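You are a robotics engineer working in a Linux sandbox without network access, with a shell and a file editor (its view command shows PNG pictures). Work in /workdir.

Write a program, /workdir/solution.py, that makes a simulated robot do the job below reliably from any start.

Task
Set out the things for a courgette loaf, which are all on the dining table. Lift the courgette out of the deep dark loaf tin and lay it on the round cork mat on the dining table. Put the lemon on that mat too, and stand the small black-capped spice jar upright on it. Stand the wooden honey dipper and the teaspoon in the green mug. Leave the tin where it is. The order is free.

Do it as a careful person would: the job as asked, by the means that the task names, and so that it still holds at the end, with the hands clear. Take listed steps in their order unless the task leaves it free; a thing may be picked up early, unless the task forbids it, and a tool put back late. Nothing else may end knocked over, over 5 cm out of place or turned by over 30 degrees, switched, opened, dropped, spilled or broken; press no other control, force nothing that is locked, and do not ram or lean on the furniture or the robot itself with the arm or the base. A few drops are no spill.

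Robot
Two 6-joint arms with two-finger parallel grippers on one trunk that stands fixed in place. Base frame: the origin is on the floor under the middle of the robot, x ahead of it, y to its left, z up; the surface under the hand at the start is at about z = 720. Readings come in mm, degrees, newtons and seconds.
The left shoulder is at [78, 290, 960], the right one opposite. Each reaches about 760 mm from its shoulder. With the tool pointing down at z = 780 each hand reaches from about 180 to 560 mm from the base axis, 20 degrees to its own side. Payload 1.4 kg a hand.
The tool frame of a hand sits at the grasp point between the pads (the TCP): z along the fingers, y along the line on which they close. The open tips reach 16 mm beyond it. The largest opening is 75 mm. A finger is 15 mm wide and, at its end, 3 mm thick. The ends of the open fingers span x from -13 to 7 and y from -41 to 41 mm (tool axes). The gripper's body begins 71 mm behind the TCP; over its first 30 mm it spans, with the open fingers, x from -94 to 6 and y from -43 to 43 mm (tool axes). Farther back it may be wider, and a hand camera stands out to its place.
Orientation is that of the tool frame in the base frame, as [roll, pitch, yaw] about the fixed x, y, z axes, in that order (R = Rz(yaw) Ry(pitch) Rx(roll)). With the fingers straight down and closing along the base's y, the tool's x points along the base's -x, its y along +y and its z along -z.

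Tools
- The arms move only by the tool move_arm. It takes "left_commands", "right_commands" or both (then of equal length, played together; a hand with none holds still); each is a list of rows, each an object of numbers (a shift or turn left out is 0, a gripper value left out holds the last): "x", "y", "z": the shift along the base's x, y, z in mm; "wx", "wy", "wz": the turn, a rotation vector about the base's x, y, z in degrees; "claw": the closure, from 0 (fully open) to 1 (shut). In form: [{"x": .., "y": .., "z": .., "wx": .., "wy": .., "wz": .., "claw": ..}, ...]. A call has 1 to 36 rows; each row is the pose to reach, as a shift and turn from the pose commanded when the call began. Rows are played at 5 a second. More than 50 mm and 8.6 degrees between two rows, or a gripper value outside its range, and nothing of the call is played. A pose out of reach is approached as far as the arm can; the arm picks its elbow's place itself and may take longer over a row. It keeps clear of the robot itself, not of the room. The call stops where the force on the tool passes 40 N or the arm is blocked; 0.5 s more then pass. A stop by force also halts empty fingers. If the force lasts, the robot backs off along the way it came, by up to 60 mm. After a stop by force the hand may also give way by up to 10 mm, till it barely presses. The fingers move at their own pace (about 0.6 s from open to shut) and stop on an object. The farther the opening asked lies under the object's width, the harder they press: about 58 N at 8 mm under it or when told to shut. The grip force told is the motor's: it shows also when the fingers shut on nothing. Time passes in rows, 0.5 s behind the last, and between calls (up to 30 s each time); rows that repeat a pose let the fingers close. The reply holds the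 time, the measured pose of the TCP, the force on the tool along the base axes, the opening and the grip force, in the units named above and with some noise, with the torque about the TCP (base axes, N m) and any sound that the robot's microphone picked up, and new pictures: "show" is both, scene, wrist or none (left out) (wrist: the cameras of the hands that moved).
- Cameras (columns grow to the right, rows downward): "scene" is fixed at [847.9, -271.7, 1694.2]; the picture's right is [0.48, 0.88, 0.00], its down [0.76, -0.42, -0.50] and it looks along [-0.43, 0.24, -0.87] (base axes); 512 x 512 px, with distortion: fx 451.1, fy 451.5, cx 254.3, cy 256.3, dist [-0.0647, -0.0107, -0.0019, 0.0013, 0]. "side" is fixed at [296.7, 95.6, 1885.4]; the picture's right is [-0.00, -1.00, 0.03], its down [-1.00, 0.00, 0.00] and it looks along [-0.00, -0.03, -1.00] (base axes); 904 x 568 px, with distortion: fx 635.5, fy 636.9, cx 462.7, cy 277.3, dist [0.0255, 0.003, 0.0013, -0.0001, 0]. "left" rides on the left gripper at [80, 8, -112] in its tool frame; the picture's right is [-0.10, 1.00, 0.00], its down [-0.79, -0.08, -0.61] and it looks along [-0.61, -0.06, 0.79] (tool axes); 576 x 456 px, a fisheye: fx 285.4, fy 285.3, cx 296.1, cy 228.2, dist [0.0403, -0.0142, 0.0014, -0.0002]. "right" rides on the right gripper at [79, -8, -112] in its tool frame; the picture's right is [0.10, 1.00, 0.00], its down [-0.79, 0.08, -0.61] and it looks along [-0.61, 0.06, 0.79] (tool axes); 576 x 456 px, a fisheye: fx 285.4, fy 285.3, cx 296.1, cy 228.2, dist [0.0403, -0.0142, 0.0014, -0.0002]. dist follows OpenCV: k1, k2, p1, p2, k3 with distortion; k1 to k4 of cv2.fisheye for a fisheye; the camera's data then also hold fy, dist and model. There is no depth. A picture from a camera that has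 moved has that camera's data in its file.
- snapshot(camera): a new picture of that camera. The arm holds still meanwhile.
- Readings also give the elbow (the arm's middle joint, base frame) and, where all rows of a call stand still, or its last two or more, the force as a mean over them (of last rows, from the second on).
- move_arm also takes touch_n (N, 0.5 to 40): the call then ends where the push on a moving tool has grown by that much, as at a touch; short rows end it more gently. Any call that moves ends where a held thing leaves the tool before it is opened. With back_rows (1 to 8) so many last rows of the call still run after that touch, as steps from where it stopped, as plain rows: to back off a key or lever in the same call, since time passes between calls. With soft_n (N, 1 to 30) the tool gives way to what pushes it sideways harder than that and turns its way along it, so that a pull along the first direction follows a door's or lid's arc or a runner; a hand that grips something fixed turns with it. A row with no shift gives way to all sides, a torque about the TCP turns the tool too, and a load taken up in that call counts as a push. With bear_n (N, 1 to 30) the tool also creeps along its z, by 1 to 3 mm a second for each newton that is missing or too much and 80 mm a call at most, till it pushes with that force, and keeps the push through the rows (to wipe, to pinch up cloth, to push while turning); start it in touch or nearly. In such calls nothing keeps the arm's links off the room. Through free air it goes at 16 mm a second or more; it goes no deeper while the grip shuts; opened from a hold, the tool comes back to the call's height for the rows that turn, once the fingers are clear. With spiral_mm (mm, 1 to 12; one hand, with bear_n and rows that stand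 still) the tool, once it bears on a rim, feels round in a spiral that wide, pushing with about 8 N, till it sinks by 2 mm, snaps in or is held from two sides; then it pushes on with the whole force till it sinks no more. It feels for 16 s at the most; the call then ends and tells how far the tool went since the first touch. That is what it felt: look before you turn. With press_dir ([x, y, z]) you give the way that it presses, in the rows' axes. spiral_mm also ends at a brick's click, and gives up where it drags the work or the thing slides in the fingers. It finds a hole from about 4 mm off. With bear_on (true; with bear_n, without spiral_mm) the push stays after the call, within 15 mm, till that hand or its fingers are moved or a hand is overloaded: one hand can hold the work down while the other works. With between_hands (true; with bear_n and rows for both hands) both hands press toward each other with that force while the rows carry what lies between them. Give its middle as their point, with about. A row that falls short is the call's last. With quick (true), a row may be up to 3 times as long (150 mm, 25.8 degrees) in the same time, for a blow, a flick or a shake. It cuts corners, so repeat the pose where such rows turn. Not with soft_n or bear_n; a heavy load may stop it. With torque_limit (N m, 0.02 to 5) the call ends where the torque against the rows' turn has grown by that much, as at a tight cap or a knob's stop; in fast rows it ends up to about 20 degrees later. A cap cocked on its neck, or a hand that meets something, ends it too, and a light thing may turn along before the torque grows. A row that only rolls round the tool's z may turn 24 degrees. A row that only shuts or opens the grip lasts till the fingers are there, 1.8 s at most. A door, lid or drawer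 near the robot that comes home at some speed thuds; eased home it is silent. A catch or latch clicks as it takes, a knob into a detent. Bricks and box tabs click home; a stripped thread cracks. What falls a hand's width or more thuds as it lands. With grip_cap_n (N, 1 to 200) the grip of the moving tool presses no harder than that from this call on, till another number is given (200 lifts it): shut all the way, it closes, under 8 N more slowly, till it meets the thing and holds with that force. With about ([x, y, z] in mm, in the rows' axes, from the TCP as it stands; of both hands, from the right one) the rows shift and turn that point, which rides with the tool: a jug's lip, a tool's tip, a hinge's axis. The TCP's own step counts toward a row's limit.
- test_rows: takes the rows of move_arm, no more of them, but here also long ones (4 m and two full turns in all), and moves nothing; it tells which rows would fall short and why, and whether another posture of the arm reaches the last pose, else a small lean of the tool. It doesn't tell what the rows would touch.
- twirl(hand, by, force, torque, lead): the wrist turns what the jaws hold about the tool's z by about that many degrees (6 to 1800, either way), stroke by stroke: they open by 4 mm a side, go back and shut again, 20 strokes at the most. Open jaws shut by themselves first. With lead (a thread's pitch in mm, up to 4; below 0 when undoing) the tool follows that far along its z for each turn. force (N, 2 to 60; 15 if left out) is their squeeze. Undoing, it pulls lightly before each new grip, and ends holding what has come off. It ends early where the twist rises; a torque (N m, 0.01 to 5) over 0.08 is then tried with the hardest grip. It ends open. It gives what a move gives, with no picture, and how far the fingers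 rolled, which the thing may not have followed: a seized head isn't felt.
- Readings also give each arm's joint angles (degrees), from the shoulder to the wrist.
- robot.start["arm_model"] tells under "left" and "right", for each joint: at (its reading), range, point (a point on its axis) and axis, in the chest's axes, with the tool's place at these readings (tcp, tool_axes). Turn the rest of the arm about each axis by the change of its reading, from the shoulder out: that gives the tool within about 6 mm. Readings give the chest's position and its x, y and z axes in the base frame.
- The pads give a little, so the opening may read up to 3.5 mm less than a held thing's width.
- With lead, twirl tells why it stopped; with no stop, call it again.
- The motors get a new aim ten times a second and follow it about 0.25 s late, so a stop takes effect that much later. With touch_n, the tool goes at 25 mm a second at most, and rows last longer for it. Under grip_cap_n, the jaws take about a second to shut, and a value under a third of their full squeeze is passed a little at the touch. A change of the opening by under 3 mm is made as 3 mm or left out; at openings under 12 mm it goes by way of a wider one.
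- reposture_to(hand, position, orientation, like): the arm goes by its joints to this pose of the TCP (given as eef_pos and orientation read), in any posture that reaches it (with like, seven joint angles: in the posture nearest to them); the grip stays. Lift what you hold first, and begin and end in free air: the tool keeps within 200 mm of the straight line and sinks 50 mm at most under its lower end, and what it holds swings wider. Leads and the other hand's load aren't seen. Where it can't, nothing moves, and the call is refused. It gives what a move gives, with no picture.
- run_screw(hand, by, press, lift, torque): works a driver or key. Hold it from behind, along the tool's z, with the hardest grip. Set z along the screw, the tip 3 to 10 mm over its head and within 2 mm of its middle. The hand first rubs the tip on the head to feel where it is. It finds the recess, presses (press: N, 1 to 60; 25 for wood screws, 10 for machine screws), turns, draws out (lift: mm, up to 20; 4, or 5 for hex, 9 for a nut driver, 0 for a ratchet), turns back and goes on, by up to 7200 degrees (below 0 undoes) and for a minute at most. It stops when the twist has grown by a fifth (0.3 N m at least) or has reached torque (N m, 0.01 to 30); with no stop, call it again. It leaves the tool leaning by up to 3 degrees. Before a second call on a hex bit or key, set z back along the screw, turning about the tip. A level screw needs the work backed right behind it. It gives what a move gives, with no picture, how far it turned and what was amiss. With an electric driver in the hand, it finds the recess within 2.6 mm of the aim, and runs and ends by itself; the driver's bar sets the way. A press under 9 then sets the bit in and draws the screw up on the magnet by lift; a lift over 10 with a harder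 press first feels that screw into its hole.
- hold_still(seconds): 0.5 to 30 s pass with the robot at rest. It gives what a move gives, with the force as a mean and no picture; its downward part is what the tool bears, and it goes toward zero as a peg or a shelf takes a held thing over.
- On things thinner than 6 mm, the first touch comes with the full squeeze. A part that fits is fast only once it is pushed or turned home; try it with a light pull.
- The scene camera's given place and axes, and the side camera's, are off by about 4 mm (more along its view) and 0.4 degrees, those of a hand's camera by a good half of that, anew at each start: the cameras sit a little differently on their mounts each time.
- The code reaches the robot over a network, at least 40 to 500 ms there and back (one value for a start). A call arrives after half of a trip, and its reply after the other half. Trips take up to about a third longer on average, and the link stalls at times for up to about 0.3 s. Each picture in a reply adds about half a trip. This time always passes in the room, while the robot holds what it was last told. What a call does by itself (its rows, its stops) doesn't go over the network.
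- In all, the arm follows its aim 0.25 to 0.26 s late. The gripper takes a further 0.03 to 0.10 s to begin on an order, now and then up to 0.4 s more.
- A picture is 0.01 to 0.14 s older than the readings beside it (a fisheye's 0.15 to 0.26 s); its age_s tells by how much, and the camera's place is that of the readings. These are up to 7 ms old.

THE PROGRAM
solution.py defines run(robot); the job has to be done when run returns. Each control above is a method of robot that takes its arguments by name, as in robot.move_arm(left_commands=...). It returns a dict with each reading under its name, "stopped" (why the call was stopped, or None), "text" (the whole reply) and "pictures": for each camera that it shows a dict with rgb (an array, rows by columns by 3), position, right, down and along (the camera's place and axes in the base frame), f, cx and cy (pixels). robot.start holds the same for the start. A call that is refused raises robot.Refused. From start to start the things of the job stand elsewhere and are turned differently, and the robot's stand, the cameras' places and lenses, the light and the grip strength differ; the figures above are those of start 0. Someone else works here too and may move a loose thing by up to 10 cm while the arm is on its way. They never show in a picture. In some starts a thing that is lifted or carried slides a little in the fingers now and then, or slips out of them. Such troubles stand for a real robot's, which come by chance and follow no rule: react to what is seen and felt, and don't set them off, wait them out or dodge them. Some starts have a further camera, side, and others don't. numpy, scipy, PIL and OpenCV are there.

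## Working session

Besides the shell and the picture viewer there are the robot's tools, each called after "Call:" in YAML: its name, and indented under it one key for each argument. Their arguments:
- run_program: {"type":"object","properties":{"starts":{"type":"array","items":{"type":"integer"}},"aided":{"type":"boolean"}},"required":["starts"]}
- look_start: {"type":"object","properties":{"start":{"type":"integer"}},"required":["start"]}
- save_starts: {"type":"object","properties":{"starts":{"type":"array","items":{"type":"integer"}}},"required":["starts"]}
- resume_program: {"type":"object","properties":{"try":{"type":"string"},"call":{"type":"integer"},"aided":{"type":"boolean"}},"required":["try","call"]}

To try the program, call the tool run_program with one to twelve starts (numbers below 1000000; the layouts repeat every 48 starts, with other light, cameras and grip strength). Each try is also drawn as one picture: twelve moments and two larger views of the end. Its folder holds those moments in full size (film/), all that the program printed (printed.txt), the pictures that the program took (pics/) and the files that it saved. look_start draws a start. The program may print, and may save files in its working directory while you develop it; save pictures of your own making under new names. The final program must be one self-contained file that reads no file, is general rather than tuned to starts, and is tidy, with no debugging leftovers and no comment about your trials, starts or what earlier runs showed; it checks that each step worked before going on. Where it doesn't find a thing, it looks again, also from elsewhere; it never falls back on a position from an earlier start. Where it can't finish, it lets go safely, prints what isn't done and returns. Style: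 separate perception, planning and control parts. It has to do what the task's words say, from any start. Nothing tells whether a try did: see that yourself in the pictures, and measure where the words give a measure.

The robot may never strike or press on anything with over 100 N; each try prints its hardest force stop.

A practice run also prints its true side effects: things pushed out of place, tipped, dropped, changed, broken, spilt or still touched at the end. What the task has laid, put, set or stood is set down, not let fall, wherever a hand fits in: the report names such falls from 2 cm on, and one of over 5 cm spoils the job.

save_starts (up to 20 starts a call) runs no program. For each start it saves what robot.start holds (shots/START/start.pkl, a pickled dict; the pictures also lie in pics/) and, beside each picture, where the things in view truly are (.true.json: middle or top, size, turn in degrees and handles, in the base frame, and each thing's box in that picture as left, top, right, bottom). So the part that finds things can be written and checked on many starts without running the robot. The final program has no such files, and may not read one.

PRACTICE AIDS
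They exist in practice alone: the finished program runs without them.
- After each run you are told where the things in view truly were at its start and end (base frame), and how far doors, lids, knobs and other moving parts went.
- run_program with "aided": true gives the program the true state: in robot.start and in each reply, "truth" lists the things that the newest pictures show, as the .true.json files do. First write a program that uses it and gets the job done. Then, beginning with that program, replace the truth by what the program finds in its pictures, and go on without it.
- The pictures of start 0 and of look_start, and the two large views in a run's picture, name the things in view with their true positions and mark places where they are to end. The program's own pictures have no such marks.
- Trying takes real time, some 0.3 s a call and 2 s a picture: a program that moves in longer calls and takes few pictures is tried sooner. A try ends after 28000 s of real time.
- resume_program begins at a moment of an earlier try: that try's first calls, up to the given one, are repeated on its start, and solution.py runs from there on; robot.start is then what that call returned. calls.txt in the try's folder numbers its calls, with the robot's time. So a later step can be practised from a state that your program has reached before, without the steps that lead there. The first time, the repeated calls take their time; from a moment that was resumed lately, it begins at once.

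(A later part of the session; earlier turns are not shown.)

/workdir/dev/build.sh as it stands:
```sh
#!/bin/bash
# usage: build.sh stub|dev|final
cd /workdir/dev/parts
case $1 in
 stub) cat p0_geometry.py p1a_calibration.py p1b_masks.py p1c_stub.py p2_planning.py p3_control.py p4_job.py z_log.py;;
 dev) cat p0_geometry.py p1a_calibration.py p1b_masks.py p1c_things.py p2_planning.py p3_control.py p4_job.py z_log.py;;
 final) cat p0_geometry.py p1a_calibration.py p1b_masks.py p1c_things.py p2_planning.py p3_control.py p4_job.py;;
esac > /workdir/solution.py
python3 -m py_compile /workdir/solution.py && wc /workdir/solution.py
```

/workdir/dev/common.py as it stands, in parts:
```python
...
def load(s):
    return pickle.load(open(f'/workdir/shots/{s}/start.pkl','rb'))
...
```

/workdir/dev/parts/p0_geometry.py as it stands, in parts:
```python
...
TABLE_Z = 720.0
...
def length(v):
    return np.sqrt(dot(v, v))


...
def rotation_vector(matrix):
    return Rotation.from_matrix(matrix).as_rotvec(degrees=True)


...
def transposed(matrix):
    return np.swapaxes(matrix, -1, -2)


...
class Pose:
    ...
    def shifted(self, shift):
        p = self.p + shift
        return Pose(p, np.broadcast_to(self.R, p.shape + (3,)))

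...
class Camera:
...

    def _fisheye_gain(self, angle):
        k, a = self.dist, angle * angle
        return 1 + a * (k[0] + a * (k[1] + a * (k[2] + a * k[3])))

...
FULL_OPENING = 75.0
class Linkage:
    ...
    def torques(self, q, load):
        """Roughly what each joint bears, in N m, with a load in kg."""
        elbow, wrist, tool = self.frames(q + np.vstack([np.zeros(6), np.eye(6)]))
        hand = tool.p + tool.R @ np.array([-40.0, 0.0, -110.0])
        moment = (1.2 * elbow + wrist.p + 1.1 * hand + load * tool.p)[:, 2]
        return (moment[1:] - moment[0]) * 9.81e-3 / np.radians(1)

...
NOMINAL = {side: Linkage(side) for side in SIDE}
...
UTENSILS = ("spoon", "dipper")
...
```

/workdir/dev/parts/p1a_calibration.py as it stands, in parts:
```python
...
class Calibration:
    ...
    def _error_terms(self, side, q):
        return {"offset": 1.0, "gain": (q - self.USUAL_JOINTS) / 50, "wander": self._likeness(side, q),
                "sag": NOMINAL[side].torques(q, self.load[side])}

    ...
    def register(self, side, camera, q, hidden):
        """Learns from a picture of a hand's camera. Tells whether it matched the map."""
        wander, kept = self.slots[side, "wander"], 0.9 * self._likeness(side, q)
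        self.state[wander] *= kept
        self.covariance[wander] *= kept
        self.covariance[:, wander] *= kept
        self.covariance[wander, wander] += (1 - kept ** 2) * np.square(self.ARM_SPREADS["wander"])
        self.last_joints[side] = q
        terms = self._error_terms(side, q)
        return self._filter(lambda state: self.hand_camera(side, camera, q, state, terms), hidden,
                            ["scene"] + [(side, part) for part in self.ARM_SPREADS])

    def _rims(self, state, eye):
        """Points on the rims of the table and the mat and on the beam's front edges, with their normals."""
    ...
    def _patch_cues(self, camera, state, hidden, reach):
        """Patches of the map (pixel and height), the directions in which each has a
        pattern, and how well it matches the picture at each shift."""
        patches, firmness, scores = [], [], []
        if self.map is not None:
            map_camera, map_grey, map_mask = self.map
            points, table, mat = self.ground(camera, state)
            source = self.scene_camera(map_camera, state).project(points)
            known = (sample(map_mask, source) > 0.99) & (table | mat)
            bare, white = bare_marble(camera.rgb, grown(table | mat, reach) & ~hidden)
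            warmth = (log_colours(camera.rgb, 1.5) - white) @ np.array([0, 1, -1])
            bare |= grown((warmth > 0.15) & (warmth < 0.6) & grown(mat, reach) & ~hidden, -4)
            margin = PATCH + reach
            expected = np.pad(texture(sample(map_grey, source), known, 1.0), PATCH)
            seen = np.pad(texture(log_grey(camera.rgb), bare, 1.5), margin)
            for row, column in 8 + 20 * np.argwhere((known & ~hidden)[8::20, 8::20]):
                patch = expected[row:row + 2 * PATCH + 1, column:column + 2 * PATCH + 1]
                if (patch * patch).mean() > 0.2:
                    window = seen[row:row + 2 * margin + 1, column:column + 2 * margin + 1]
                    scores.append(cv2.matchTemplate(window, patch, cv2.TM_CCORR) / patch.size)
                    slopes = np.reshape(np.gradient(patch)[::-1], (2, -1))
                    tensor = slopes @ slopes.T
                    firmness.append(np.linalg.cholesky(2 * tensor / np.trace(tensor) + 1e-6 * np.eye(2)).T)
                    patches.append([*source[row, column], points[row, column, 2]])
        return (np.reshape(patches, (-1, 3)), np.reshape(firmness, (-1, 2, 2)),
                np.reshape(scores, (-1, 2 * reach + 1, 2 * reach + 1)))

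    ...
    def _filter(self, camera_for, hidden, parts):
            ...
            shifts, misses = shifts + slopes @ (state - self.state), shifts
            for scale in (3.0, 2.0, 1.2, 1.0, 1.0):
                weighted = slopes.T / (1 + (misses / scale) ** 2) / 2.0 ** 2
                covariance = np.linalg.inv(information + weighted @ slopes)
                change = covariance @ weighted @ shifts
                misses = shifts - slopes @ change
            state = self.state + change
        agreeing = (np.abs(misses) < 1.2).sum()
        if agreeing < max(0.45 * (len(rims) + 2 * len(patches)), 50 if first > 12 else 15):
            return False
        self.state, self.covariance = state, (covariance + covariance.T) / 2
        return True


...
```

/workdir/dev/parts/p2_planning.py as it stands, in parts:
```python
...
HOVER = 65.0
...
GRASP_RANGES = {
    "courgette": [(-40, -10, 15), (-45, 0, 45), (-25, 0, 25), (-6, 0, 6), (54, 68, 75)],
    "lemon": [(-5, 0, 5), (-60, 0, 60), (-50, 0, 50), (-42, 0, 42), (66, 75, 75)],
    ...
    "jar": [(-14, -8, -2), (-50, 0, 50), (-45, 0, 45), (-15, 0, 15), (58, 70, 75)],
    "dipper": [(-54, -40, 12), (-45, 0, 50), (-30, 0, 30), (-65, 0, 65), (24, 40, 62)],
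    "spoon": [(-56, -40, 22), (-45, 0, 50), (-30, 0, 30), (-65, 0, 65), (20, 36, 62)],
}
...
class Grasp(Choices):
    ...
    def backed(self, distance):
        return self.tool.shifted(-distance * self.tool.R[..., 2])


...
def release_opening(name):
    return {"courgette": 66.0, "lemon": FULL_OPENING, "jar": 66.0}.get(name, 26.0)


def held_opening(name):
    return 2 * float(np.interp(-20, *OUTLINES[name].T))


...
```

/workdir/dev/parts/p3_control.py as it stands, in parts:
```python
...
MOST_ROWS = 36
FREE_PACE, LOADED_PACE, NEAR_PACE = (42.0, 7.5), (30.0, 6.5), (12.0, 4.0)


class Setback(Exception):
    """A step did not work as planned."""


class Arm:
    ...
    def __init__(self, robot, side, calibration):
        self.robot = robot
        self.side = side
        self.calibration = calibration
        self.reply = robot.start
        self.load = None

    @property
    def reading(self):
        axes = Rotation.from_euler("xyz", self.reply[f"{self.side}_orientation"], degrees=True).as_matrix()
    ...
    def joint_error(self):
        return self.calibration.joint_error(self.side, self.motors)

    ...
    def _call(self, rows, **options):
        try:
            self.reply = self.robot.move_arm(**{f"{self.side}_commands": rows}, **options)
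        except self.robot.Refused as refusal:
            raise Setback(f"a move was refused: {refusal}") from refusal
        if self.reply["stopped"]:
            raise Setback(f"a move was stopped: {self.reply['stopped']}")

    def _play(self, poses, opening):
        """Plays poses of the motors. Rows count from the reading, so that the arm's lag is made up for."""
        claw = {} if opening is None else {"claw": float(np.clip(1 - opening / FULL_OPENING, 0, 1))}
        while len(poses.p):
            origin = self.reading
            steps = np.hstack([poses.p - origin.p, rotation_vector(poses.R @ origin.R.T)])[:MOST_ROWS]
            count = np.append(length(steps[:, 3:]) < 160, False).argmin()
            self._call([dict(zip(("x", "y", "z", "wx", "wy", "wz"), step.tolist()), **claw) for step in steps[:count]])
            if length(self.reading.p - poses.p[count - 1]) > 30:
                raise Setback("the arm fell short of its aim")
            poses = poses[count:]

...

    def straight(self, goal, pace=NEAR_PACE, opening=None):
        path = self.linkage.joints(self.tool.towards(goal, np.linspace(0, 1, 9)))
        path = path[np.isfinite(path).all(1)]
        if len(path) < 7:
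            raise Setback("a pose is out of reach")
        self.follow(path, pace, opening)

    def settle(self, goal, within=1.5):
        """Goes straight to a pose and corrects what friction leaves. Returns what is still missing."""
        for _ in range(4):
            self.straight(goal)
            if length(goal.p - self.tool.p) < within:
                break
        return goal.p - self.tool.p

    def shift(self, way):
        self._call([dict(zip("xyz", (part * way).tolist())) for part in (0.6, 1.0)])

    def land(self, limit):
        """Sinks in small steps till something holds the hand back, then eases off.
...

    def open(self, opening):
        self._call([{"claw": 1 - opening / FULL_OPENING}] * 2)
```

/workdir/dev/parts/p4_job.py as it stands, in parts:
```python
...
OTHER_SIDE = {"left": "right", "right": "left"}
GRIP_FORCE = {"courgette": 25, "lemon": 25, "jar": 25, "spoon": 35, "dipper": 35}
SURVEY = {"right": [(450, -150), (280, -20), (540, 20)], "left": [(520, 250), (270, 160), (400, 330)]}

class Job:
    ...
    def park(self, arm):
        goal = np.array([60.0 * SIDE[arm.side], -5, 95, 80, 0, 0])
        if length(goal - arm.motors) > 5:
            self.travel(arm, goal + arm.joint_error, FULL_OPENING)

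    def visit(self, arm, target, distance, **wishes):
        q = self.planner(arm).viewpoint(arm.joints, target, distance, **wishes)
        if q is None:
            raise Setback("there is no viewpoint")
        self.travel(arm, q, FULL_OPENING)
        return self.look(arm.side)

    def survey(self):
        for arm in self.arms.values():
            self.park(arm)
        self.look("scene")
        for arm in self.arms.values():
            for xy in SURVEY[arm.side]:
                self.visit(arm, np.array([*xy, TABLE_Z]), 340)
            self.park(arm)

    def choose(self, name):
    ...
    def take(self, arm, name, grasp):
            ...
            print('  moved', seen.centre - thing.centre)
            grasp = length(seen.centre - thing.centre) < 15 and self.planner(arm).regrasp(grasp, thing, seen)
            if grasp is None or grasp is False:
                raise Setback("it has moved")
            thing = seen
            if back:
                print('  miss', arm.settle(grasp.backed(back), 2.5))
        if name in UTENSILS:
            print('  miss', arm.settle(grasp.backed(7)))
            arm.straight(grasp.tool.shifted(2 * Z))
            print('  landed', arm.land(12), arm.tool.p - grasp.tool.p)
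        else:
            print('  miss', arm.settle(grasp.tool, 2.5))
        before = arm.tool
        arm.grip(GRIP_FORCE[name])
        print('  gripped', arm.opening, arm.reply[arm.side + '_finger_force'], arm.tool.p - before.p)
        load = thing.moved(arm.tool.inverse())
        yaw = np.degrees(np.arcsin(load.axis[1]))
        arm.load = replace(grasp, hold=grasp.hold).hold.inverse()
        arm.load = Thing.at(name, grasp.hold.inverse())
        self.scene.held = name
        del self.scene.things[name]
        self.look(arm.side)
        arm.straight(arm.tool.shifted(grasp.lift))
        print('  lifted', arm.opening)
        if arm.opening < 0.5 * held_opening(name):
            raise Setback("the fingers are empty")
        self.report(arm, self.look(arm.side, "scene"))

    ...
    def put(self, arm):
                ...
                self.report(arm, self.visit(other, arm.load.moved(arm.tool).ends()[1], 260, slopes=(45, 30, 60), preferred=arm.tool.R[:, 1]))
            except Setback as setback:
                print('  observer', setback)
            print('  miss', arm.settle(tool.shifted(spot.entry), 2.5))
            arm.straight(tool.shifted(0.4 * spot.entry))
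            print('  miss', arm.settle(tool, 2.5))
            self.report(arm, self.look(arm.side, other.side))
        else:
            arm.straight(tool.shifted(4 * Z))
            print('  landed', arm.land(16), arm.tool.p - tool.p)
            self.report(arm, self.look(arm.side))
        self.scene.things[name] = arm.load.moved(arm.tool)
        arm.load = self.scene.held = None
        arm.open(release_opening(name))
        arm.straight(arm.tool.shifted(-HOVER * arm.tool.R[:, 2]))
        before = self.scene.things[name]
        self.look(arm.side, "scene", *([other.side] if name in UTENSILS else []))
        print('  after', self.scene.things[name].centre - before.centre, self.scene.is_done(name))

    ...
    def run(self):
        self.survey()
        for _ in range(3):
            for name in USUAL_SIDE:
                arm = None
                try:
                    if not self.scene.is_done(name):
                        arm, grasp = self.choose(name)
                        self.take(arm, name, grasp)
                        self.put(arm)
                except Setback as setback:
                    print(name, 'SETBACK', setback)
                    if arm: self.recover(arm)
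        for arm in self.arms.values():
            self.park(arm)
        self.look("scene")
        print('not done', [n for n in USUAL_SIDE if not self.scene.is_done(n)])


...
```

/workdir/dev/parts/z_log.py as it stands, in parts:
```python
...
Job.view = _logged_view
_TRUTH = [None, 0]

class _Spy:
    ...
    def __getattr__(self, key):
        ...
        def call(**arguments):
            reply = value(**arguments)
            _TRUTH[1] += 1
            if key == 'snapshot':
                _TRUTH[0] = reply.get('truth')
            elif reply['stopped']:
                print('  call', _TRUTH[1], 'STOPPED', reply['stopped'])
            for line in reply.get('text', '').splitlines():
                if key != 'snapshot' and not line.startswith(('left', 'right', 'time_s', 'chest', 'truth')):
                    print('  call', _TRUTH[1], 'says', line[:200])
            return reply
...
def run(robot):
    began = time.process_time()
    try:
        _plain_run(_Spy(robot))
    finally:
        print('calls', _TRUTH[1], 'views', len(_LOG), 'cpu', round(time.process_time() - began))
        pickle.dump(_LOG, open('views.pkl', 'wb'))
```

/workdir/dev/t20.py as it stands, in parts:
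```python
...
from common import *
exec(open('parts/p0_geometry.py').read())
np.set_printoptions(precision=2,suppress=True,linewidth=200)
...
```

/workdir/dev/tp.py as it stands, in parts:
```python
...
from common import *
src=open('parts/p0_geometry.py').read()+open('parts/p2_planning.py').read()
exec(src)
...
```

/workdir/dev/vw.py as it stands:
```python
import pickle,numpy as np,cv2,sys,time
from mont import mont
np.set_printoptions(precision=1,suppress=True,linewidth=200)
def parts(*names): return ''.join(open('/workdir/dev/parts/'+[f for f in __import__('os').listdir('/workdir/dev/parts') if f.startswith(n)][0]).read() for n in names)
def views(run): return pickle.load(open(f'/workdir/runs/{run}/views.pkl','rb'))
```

```bash
cd /workdir/dev; python3 - <<'EOF'
s=open('parts/p0_geometry.py').read()
s=s.replace("""    def _fisheye_gain(self""","""    def reduced(self, scale):
        small = copy.copy(self)
        small.rgb = cv2.resize(self.rgb, None, fx=scale, fy=scale, interpolation=cv2.INTER_AREA)
        small.focal, small.middle = scale * self.focal, scale * (self.middle + 0.5) - 0.5
        return small

    def _fisheye_gain(self""")
open('parts/p0_geometry.py','w').write(s)
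s=open('parts/p1a_calibration.py').read()
s=s.replace("""        terms = self._error_terms(side, q)
        return self._filter(""","""        terms = self._error_terms(side, q)
        scale = np.clip((camera.pose.p[2] - TABLE_Z) / 330, 0.4, 1)
        camera = camera.reduced(scale)
        hidden = cv2.resize(hidden.astype(np.float32), None, fx=scale, fy=scale, interpolation=cv2.INTER_AREA) > 0
        return self._filter(""")
s=s.replace("""            for row, column in 8 + 20 * np.argwhere((known & ~hidden)[8::20, 8::20]):""","""            step = 8 + len(hidden) // 38
            for row, column in 8 + step * np.argwhere((known & ~hidden)[8::step, 8::step]):""")
s=s.replace("max(0.45 * (len(rims) + 2 * len(patches)), 50 if first > 12 else 15)","max(0.4 * (len(rims) + 2 * len(patches)), 50 if first > 20 else 15)")
open('parts/p1a_calibration.py','w').write(s)
EOF
time python3 t22.py 2>/dev/null| sed 's/\.0,/,/g' | tr -d "'"
```

```text
/006_left.png True 347 {rims: 40, rf: 34, patches: 142, pf: 128, first: 48, rimok: 34, pok: 233, rms: 0.24} [-6.2  2.9  5.2] [-0.7 -0.8 -0.9]
/009_left.png True 336 {rims: 70, rf: 67, patches: 71, pf: 35, first: 14, rimok: 63, pok: 62, rms: 0.21} [ 3.7  1.7 -1.6] [-0.1 -0.5 -0. ]
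/011_left.png True 340 {rims: 63, rf: 61, patches: 105, pf: 93, first: 10, rimok: 57, pok: 174, rms: 0.28} [-1.9 -1.1  0.3] [-0.1 -0.2 -0.3]
015_right.png True 341 {rims: 62, rf: 62, patches: 198, pf: 145, first: 48, rimok: 57, pok: 266, rms: 0.36} [ 3.6  5.3 -3.2] [-2.   1.4  3.2]
018_right.png True 333 {rims: 66, rf: 53, patches: 84, pf: 48, first: 13, rimok: 52, pok: 86, rms: 0.39} [ 3.2 -0.4 -3.2] [-0.6 -0.3 -0. ]
020_right.png True 333 {rims: 84, rf: 54, patches: 176, pf: 117, first: 9, rimok: 52, pok: 203, rms: 0.29} [-2.4  1.1  0.5] [-0.2  0.3  0.1]
025_right.png False 197 {rims: 22, rf: 13, patches: 81, pf: 26, first: 10, rimok: 11, pok: 44, rms: 0.53} [-2.1 -2.5 -1.3] [-0.   0.1 -0. ]
027_right.png False 154 {rims: 11, rf: 5, patches: 57, pf: 10, first: 8, rimok: 5, pok: 13, rms: 0.66} [-1.7 -0.5 -2.4] [-0.1  0.3  0.1]
031_right.png False 127 {rims: 9, rf: 4, patches: 49, pf: 1, first: 8, rimok: 2, pok: 1, rms: 1.82} [-0.5 -1.2 -0.3] [-0.2  0.1  0.1]
034_right.png False 183 {rims: 18, rf: 12, patches: 69, pf: 22, first: 10, rimok: 10, pok: 32, rms: 0.54} [-1.4 -3.1 -3.4] [-0.3  0.4  0.2]
037_right.png True 161 {rims: 32, rf: 32, patches: 157, pf: 101, first: 7, rimok: 32, pok: 184, rms: 0.28} [-4.8  0.7 -4.1] [0.5 0.6 0.4]
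044_right.png True 140 {rims: 26, rf: 26, patches: 145, pf: 94, first: 5, rimok: 26, pok: 164, rms: 0.35} [0.3 0.4 0.2] [ 0.1 -0.2 -0. ]
047_right.png True 198 {rims: 56, rf: 55, patches: 159, pf: 107, first: 5, rimok: 52, pok: 187, rms: 0.31} [-0.7 -0.  -0.5] [0.  0.1 0. ]
050_right.png True 222 {rims: 40, rf: 38, patches: 58, pf: 43, first: 8, rimok: 36, pok: 76, rms: 0.27} [ 0.5 -0.6  0.1] [-0.1 -0.  -0. ]
056_right.png True 182 {rims: 32, rf: 28, patches: 47, pf: 26, first: 5, rimok: 19, pok: 44, rms: 0.29} [-0.3 -0.2  0.1] [-0.  0. -0.]
061_right.png True 153 {rims: 30, rf: 27, patches: 24, pf: 16, first: 5, rimok: 18, pok: 27, rms: 0.53} [-0.1 -0.3  0.3] [ 0.  -0.1 -0.1]
064_right.png True 177 {rims: 34, rf: 31, patches: 33, pf: 23, first: 5, rimok: 20, pok: 41, rms: 0.28} [ 0.1  0.1 -0.2] [-0.  0. -0.]
067_right.png True 194 {rims: 35, rf: 35, patches: 161, pf: 112, first: 5, rimok: 35, pok: 187, rms: 0.45} [-0.6  0.2  1.1] [ 0.1  0.2 -0. ]
075_right.png True 160 {rims: 29, rf: 29, patches: 136, pf: 98, first: 5, rimok: 29, pok: 165, rms: 0.41} [ 0.2  0.3 -0.4] [-0.1  0.1 -0. ]
078_right.png True 212 {rims: 44, rf: 44, patches: 188, pf: 134, first: 5, rimok: 44, pok: 215, rms: 0.46} [-0.1  0.2 -0.6] [-0.   0.1 -0.1]
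081_right.png True 134 {rims: 73, rf: 59, patches: 71, pf: 47, first: 5, rimok: 55, pok: 79, rms: 0.63} [ 1.8 -0.7  0.8] [ 0.  -0.3 -0.3]
085_right.png True 95 {rims: 65, rf: 44, patches: 67, pf: 40, first: 5, rimok: 41, pok: 69, rms: 0.41} [-0.  -0.   0.4] [-0. -0.  0.]
089_right.png True 71 {rims: 63, rf: 42, patches: 67, pf: 37, first: 5, rimok: 35, pok: 56, rms: 0.76} [-0.6 -0.1 -0.5] [ 0.   0.1 -0. ]
093_right.png True 112 {rims: 67, rf: 52, patches: 70, pf: 42, first: 5, rimok: 45, pok: 58, rms: 0.79} [-0.1  0.3 -0.3] [-0.   0.1  0.1]
/098_left.png True 175 {rims: 37, rf: 32, patches: 30, pf: 8, first: 8, rimok: 26, pok: 16, rms: 0.43} [-3.  -1.8  1.7] [-0.4 -0.   0. ]
/101_left.png False 141 {rims: 23, rf: 14, patches: 20, pf: 1, first: 5, rimok: 10, pok: 2, rms: 0.3} [-0.3  0.3 -0. ] [ 0.1  0.1 -0. ]
/114_left.png False 114 {rims: 17, rf: 13, patches: 15, pf: 0, first: 5, rimok: 13, pok: 0, rms: nan} [-0.6  0.3 -0.1] [0.1 0.1 0.1]
/119_left.png False 165 {rims: 27, rf: 23, patches: 27, pf: 8, first: 5, rimok: 19, pok: 10, rms: 0.86} [-0.3 -0.7  0.4] [-0.   0.2 -0.1]
/122_left.png True 166 {rims: 28, rf: 22, patches: 94, pf: 53, first: 5, rimok: 22, pok: 99, rms: 0.26} [-3.9 -4.  -2.5] [-0.3  0.3 -0.3]
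/126_left.png True 121 {rims: 12, rf: 9, patches: 79, pf: 39, first: 5, rimok: 8, pok: 71, rms: 0.27} [ 0.1 -0.2 -0.4] [ 0.1 -0.   0.1]
/137_left.png False 100 {rims: 6, rf: 6, patches: 89, pf: 34, first: 5, rimok: 6, pok: 59, rms: 0.55} [0.  0.4 0.2] [ 0. -0.  0.]
/139_left.png True 111 {rims: 10, rf: 8, patches: 81, pf: 41, first: 5, rimok: 8, pok: 66, rms: 0.5} [-0.3  0.2 -0.9] [ 0.1  0.1 -0. ]
/143_left.png True 335 {rims: 108, rf: 58, patches: 149, pf: 145, first: 11, rimok: 52, pok: 282, rms: 0.22} [3.1 2.2 1.2] [-0.  -0.1 -0.2]
146_right.png True 269 {rims: 38, rf: 29, patches: 115, pf: 68, first: 5, rimok: 29, pok: 114, rms: 0.48} [ 0.1 -1.   0.7] [ 0.2 -0.1 -0.1]
/155_left.png True 310 {rims: 105, rf: 45, patches: 157, pf: 143, first: 5, rimok: 43, pok: 280, rms: 0.25} [-0.   0.2 -0.3] [ 0.1  0.1 -0.1]
160_right.png True 140 {rims: 63, rf: 55, patches: 74, pf: 47, first: 5, rimok: 51, pok: 74, rms: 0.48} [0.6 0.1 0.8] [ 0.1 -0.2  0. ]
164_right.png True 115 {rims: 40, rf: 33, patches: 83, pf: 50, first: 5, rimok: 32, pok: 82, rms: 0.42} [ 0.  -0.5 -0.2] [-0.   0.1 -0.1]
169_right.png True 88 {rims: 38, rf: 34, patches: 89, pf: 47, first: 5, rimok: 32, pok: 74, rms: 0.49} [-0.4 -0.3 -0.3] [-0.1  0.1  0. ]
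171_right.png True 100 {rims: 24, rf: 24, patches: 84, pf: 55, first: 5, rimok: 21, pok: 88, rms: 0.67} [-1.  -0.4 -0.9] [-0.1  0.3 -0.1]
174_right.png True 131 {rims: 63, rf: 52, patches: 110, pf: 74, first: 5, rimok: 46, pok: 113, rms: 0.47} [ 0.   0.5 -0. ] [0. 0. 0.]
183_right.png True 97 {rims: 51, rf: 42, patches: 118, pf: 78, first: 5, rimok: 41, pok: 111, rms: 0.68} [0.3 0.5 0.7] [ 0.1 -0.1  0. ]
186_right.png True 142 {rims: 86, rf: 77, patches: 106, pf: 63, first: 5, rimok: 68, pok: 90, rms: 0.75} [ 0.1  0.  -0. ] [-0.   0.1  0.1]
/190_left.png False 177 {rims: 36, rf: 31, patches: 32, pf: 8, first: 5, rimok: 27, pok: 9, rms: 0.92} [-0.3  0.   0.3] [0.  0.1 0.1]
/194_left.png False 142 {rims: 27, rf: 18, patches: 21, pf: 1, first: 5, rimok: 16, pok: 0, rms: 1.79} [-0.  -0.   0.1] [-0. -0. -0.]
/203_left.png False 114 {rims: 12, rf: 8, patches: 18, pf: 1, first: 5, rimok: 8, pok: 0, rms: 1.62} [-0.2  0.4  0.1] [0.1 0.  0. ]
/208_left.png False 165 {rims: 29, rf: 24, patches: 35, pf: 9, first: 5, rimok: 18, pok: 11, rms: 1.03} [-0.2 -0.3  0.2] [-0.1  0.1 -0.1]
/212_left.png False 209 {rims: 16, rf: 15, patches: 41, pf: 7, first: 7, rimok: 11, pok: 9, rms: 0.93} [-0.6  0.1  0.1] [-0.   0.2  0.1]
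/215_left.png False 176 {rims: 9, rf: 7, patches: 29, pf: 4, first: 7, rimok: 7, pok: 5, rms: 0.94} [-0.  -0.1  0.2] [-0.  0.  0.]
/225_left.png False 149 {rims: 10, rf: 9, patches: 22, pf: 3, first: 7, rimok: 8, pok: 3, rms: 1.34} [ 0.1 -0.1  0.3] [-0.  0.  0.]
/229_left.png False 200 {rims: 16, rf: 14, patches: 32, pf: 4, first: 7, rimok: 10, pok: 3, rms: 1.68} [-0.8  0.2  0.3] [-0.   0.2  0. ]
real	0m12.388s
user	0m18.965s
sys	0m0.358s
```

```bash
cd /workdir/dev; python3 - <<'EOF'
s=open('parts/p1a_calibration.py').read()
s=s.replace("np.argwhere((known & ~hidden)[8::step, 8::step])","np.argwhere((known & bare)[8::step, 8::step])")
open('parts/p1a_calibration.py','w').write(s)

s=open('parts/p3_control.py').read()
s=s.replace("""        self.load = None

    @property
    def reading""","""        self.lag = np.zeros(6)
        self.load = None

    @property
    def reading""")
a=s.index("    def _play("); b=s.index("    def straight(")
s=s[:a]+'''    def _friction(self, motors):
        """The angles by which the joints trail their commands."""
        return FRICTION + FRICTION_PER_NM * np.abs(NOMINAL[self.side].torques(motors, 0.0))

    def _play(self, commands, opening):
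        claw = {} if opening is None else {"claw": float(np.clip(1 - opening / FULL_OPENING, 0, 1))}
        while len(commands):
            origin, poses = NOMINAL[self.side].tool(self.motors + self.lag), NOMINAL[self.side].tool(commands)
            steps = np.hstack([poses.p - origin.p, rotation_vector(poses.R @ origin.R.T)])[:MOST_ROWS]
            count = np.append(length(steps[:, 3:]) < 160, False).argmin()
            self.lag = np.zeros(6)
            self._call([dict(zip(("x", "y", "z", "wx", "wy", "wz"), step.tolist()), **claw) for step in steps[:count]])
            if length(self.reading.p - poses.p[count - 1]) > 45:
                raise Setback("the arm fell short of its aim")
            most = 2 * self._friction(self.motors)
            self.lag, commands = np.clip(commands[count - 1] - self.motors, -most, most), commands[count:]

    def follow(self, path, pace=None, opening=None):
        """Follows joint angles, with a soft start and stop. Each joint's command leads by its friction."""
        pace = pace or (FREE_PACE if self.load is None else LOADED_PACE)
        path = np.array([q - self.calibration.joint_error(self.side, q - self.joint_error) for q in path])
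        path[0], lags = self.motors, [self.lag]
        for before, after in zip(path, path[1:]):
            band = self._friction(after)
            lags.append(np.clip(lags[-1] + 5 * (after - before), np.minimum(-band, lags[-1]), np.maximum(band, lags[-1])))
        path = path + lags
        poses = NOMINAL[self.side].tool(path)
        turns = length(rotation_vector(poses.R[1:] @ transposed(poses.R[:-1])))
        progress = np.append(0, np.cumsum(np.maximum(length(np.diff(poses.p, axis=0)) / pace[0], turns / pace[1]) + 1e-6))
        rows = np.arange(int(np.ceil(progress[-1])) + 2)
        speeds = np.minimum(np.minimum(rows, rows[::-1]) + 0.5, 2)
        moments = progress[-1] * np.cumsum(speeds) / speeds.sum()
        self._play(np.column_stack([np.interp(moments, progress, q) for q in path.T]), opening)

'''+s[b:]
a=s.index("    def shift("); b=s.index("    def open(")
s=s[:a]+'''    def land(self, force, rows=7):
        """Sinks till the hand bears on something."""
        self._call([{"z": 0.0}] * rows, bear_n=force, press_dir=[0, 0, -1])

    def pinch(self, force):
        """Shuts the fingers while their tips bear on the table."""
        self._call([{"z": 0.0}] * 6 + [{"claw": 1.0}] * 6, bear_n=3, press_dir=[0, 0, -1], grip_cap_n=force)

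    def grip(self, force):
        self._call([{"claw": 1.0}] * 4, grip_cap_n=force)

'''+s[b:]
s=s.replace("""

class Setback""","""FRICTION = np.array([0.1, 0.05, 0.1, 0.15, 0.1, 0.1])
FRICTION_PER_NM = np.array([0.0, 0.055, 0.08, 0.1, 0.1, 0.0])


class Setback""",1).replace("(12.0, 4.0)\nFRICTION","(14.0, 4.0)\nFRICTION")
open('parts/p3_control.py','w').write(s)

s=open('parts/p2_planning.py').read()
s=s.replace('"spoon": [(-56, -40, 22)','"spoon": [(-42, -28, 20)').replace('"dipper": [(-54, -40, 12)','"dipper": [(-50, -32, 12)').replace('"courgette": [(-40, -10, 15)','"courgette": [(-30, -12, 5)')
open('parts/p2_planning.py','w').write(s)

s=open('parts/p4_job.py').read()
s=s.replace('GRIP_FORCE = {"courgette": 25, "lemon": 25, "jar": 25, "spoon": 35, "dipper": 35}','GRIP_FORCE = {"courgette": 35, "lemon": 30, "jar": 35, "spoon": 60, "dipper": 60}')
s=s.replace("""            print('  miss', arm.settle(grasp.backed(7)))
            arm.straight(grasp.tool.shifted(2 * Z))
            print('  landed', arm.land(12), arm.tool.p - grasp.tool.p)
        else:
            print('  miss', arm.settle(grasp.tool, 2.5))
        before = arm.tool
        arm.grip(GRIP_FORCE[name])
        print('  gripped', arm.opening, arm.reply[arm.side + '_finger_force'], arm.tool.p - before.p)
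""","""            print('  miss', arm.settle(grasp.tool.shifted(5 * Z), 2.5))
            arm.pinch(GRIP_FORCE[name])
        else:
            print('  miss', arm.settle(grasp.tool, 2.5))
            arm.grip(GRIP_FORCE[name])
        print('  gripped', arm.opening, arm.reply[arm.side + '_finger_force'], arm.tool.p - grasp.tool.p, arm.reply[arm.side + '_contact_force'])
""")
s=s.replace("""        arm.straight(arm.tool.shifted(grasp.lift))
        print('  lifted', arm.opening)
        if arm.opening < 0.5 * held_opening(name):""","""        self.calibration.load[arm.side] = MASS[name]
        print('  lift miss', arm.settle(grasp.tool.shifted(grasp.lift), 6))
        print('  lifted', arm.opening)
        if arm.opening < (0.3 if name in UTENSILS else 0.5 * held_opening(name)):""")
s=s.replace("""            arm.straight(tool.shifted(4 * Z))
            print('  landed', arm.land(16), arm.tool.p - tool.p)""","""            print('  miss', arm.settle(tool.shifted(6 * Z), 3))
            arm.land(2)
            print('  landed', arm.tool.p - tool.p, arm.reply[arm.side + '_contact_force'])""")
s=s.replace("""        arm.load = self.scene.held = None
        arm.open(release_opening(name))
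        arm.straight(arm.tool.shifted(-HOVER * arm.tool.R[:, 2]))""","""        arm.load = self.scene.held = None
        self.calibration.load[arm.side] = 0.0
        tool = arm.tool
        arm.open(release_opening(name))
        print('  opened', arm.tool.p - tool.p)
        arm.straight(tool.shifted(-HOVER * tool.R[:, 2]))""")
s=s.replace("""            arm.load = self.scene.held = None
            arm.open(50)""","""            arm.load = self.scene.held = None
            self.calibration.load[arm.side] = 0.0
            arm.open(50)""")
s=s.replace('SURVEY =','MASS = {"courgette": 0.25, "lemon": 0.11, "jar": 0.1, "spoon": 0.02, "dipper": 0.02}\nSURVEY =')
s=s.replace("for _ in range(3):\n            for name","for _ in range(2):\n            for name")
s=s.replace('SURVEY = {"right": [(450, -150), (280, -20), (540, 20)], "left": [(520, 250), (270, 160), (400, 330)]}','SURVEY = {"left": [(520, 250), (270, 160)], "right": [(480, -100), (280, -20)]}')
s=s.replace("""                self.visit(arm, np.array([*xy, TABLE_Z]), 340)
            self.park(arm)""","""                self.visit(arm, np.array([*xy, TABLE_Z]), 340)
            if arm.side == "left":
                self.park(arm)""")
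open('parts/p4_job.py','w').write(s)

s=open('parts/z_log.py').read()
s=s.replace("            _TRUTH[1] += 1\n","            _TRUTH[1] += 1\n            _CALLS.append((key, arguments, {k: ({c: {a: b for a, b in p.items() if a != 'rgb'} for c, p in v.items()} if k == 'pictures' and v else v) for k, v in reply.items()}))\n")
s=s.replace("_TRUTH = [None, 0]","_TRUTH, _CALLS = [None, 0], []")
s=s.replace("        pickle.dump(_LOG,","        pickle.dump((robot.start, _CALLS), open('calls.pkl', 'wb'))\n        pickle.dump(_LOG,")
open('parts/z_log.py','w').write(s)
EOF
python3 t22.py 2>/dev/null| grep -c False; ./build.sh stub
```

```text
10
 1618  8782 78159 /workdir/solution.py
```

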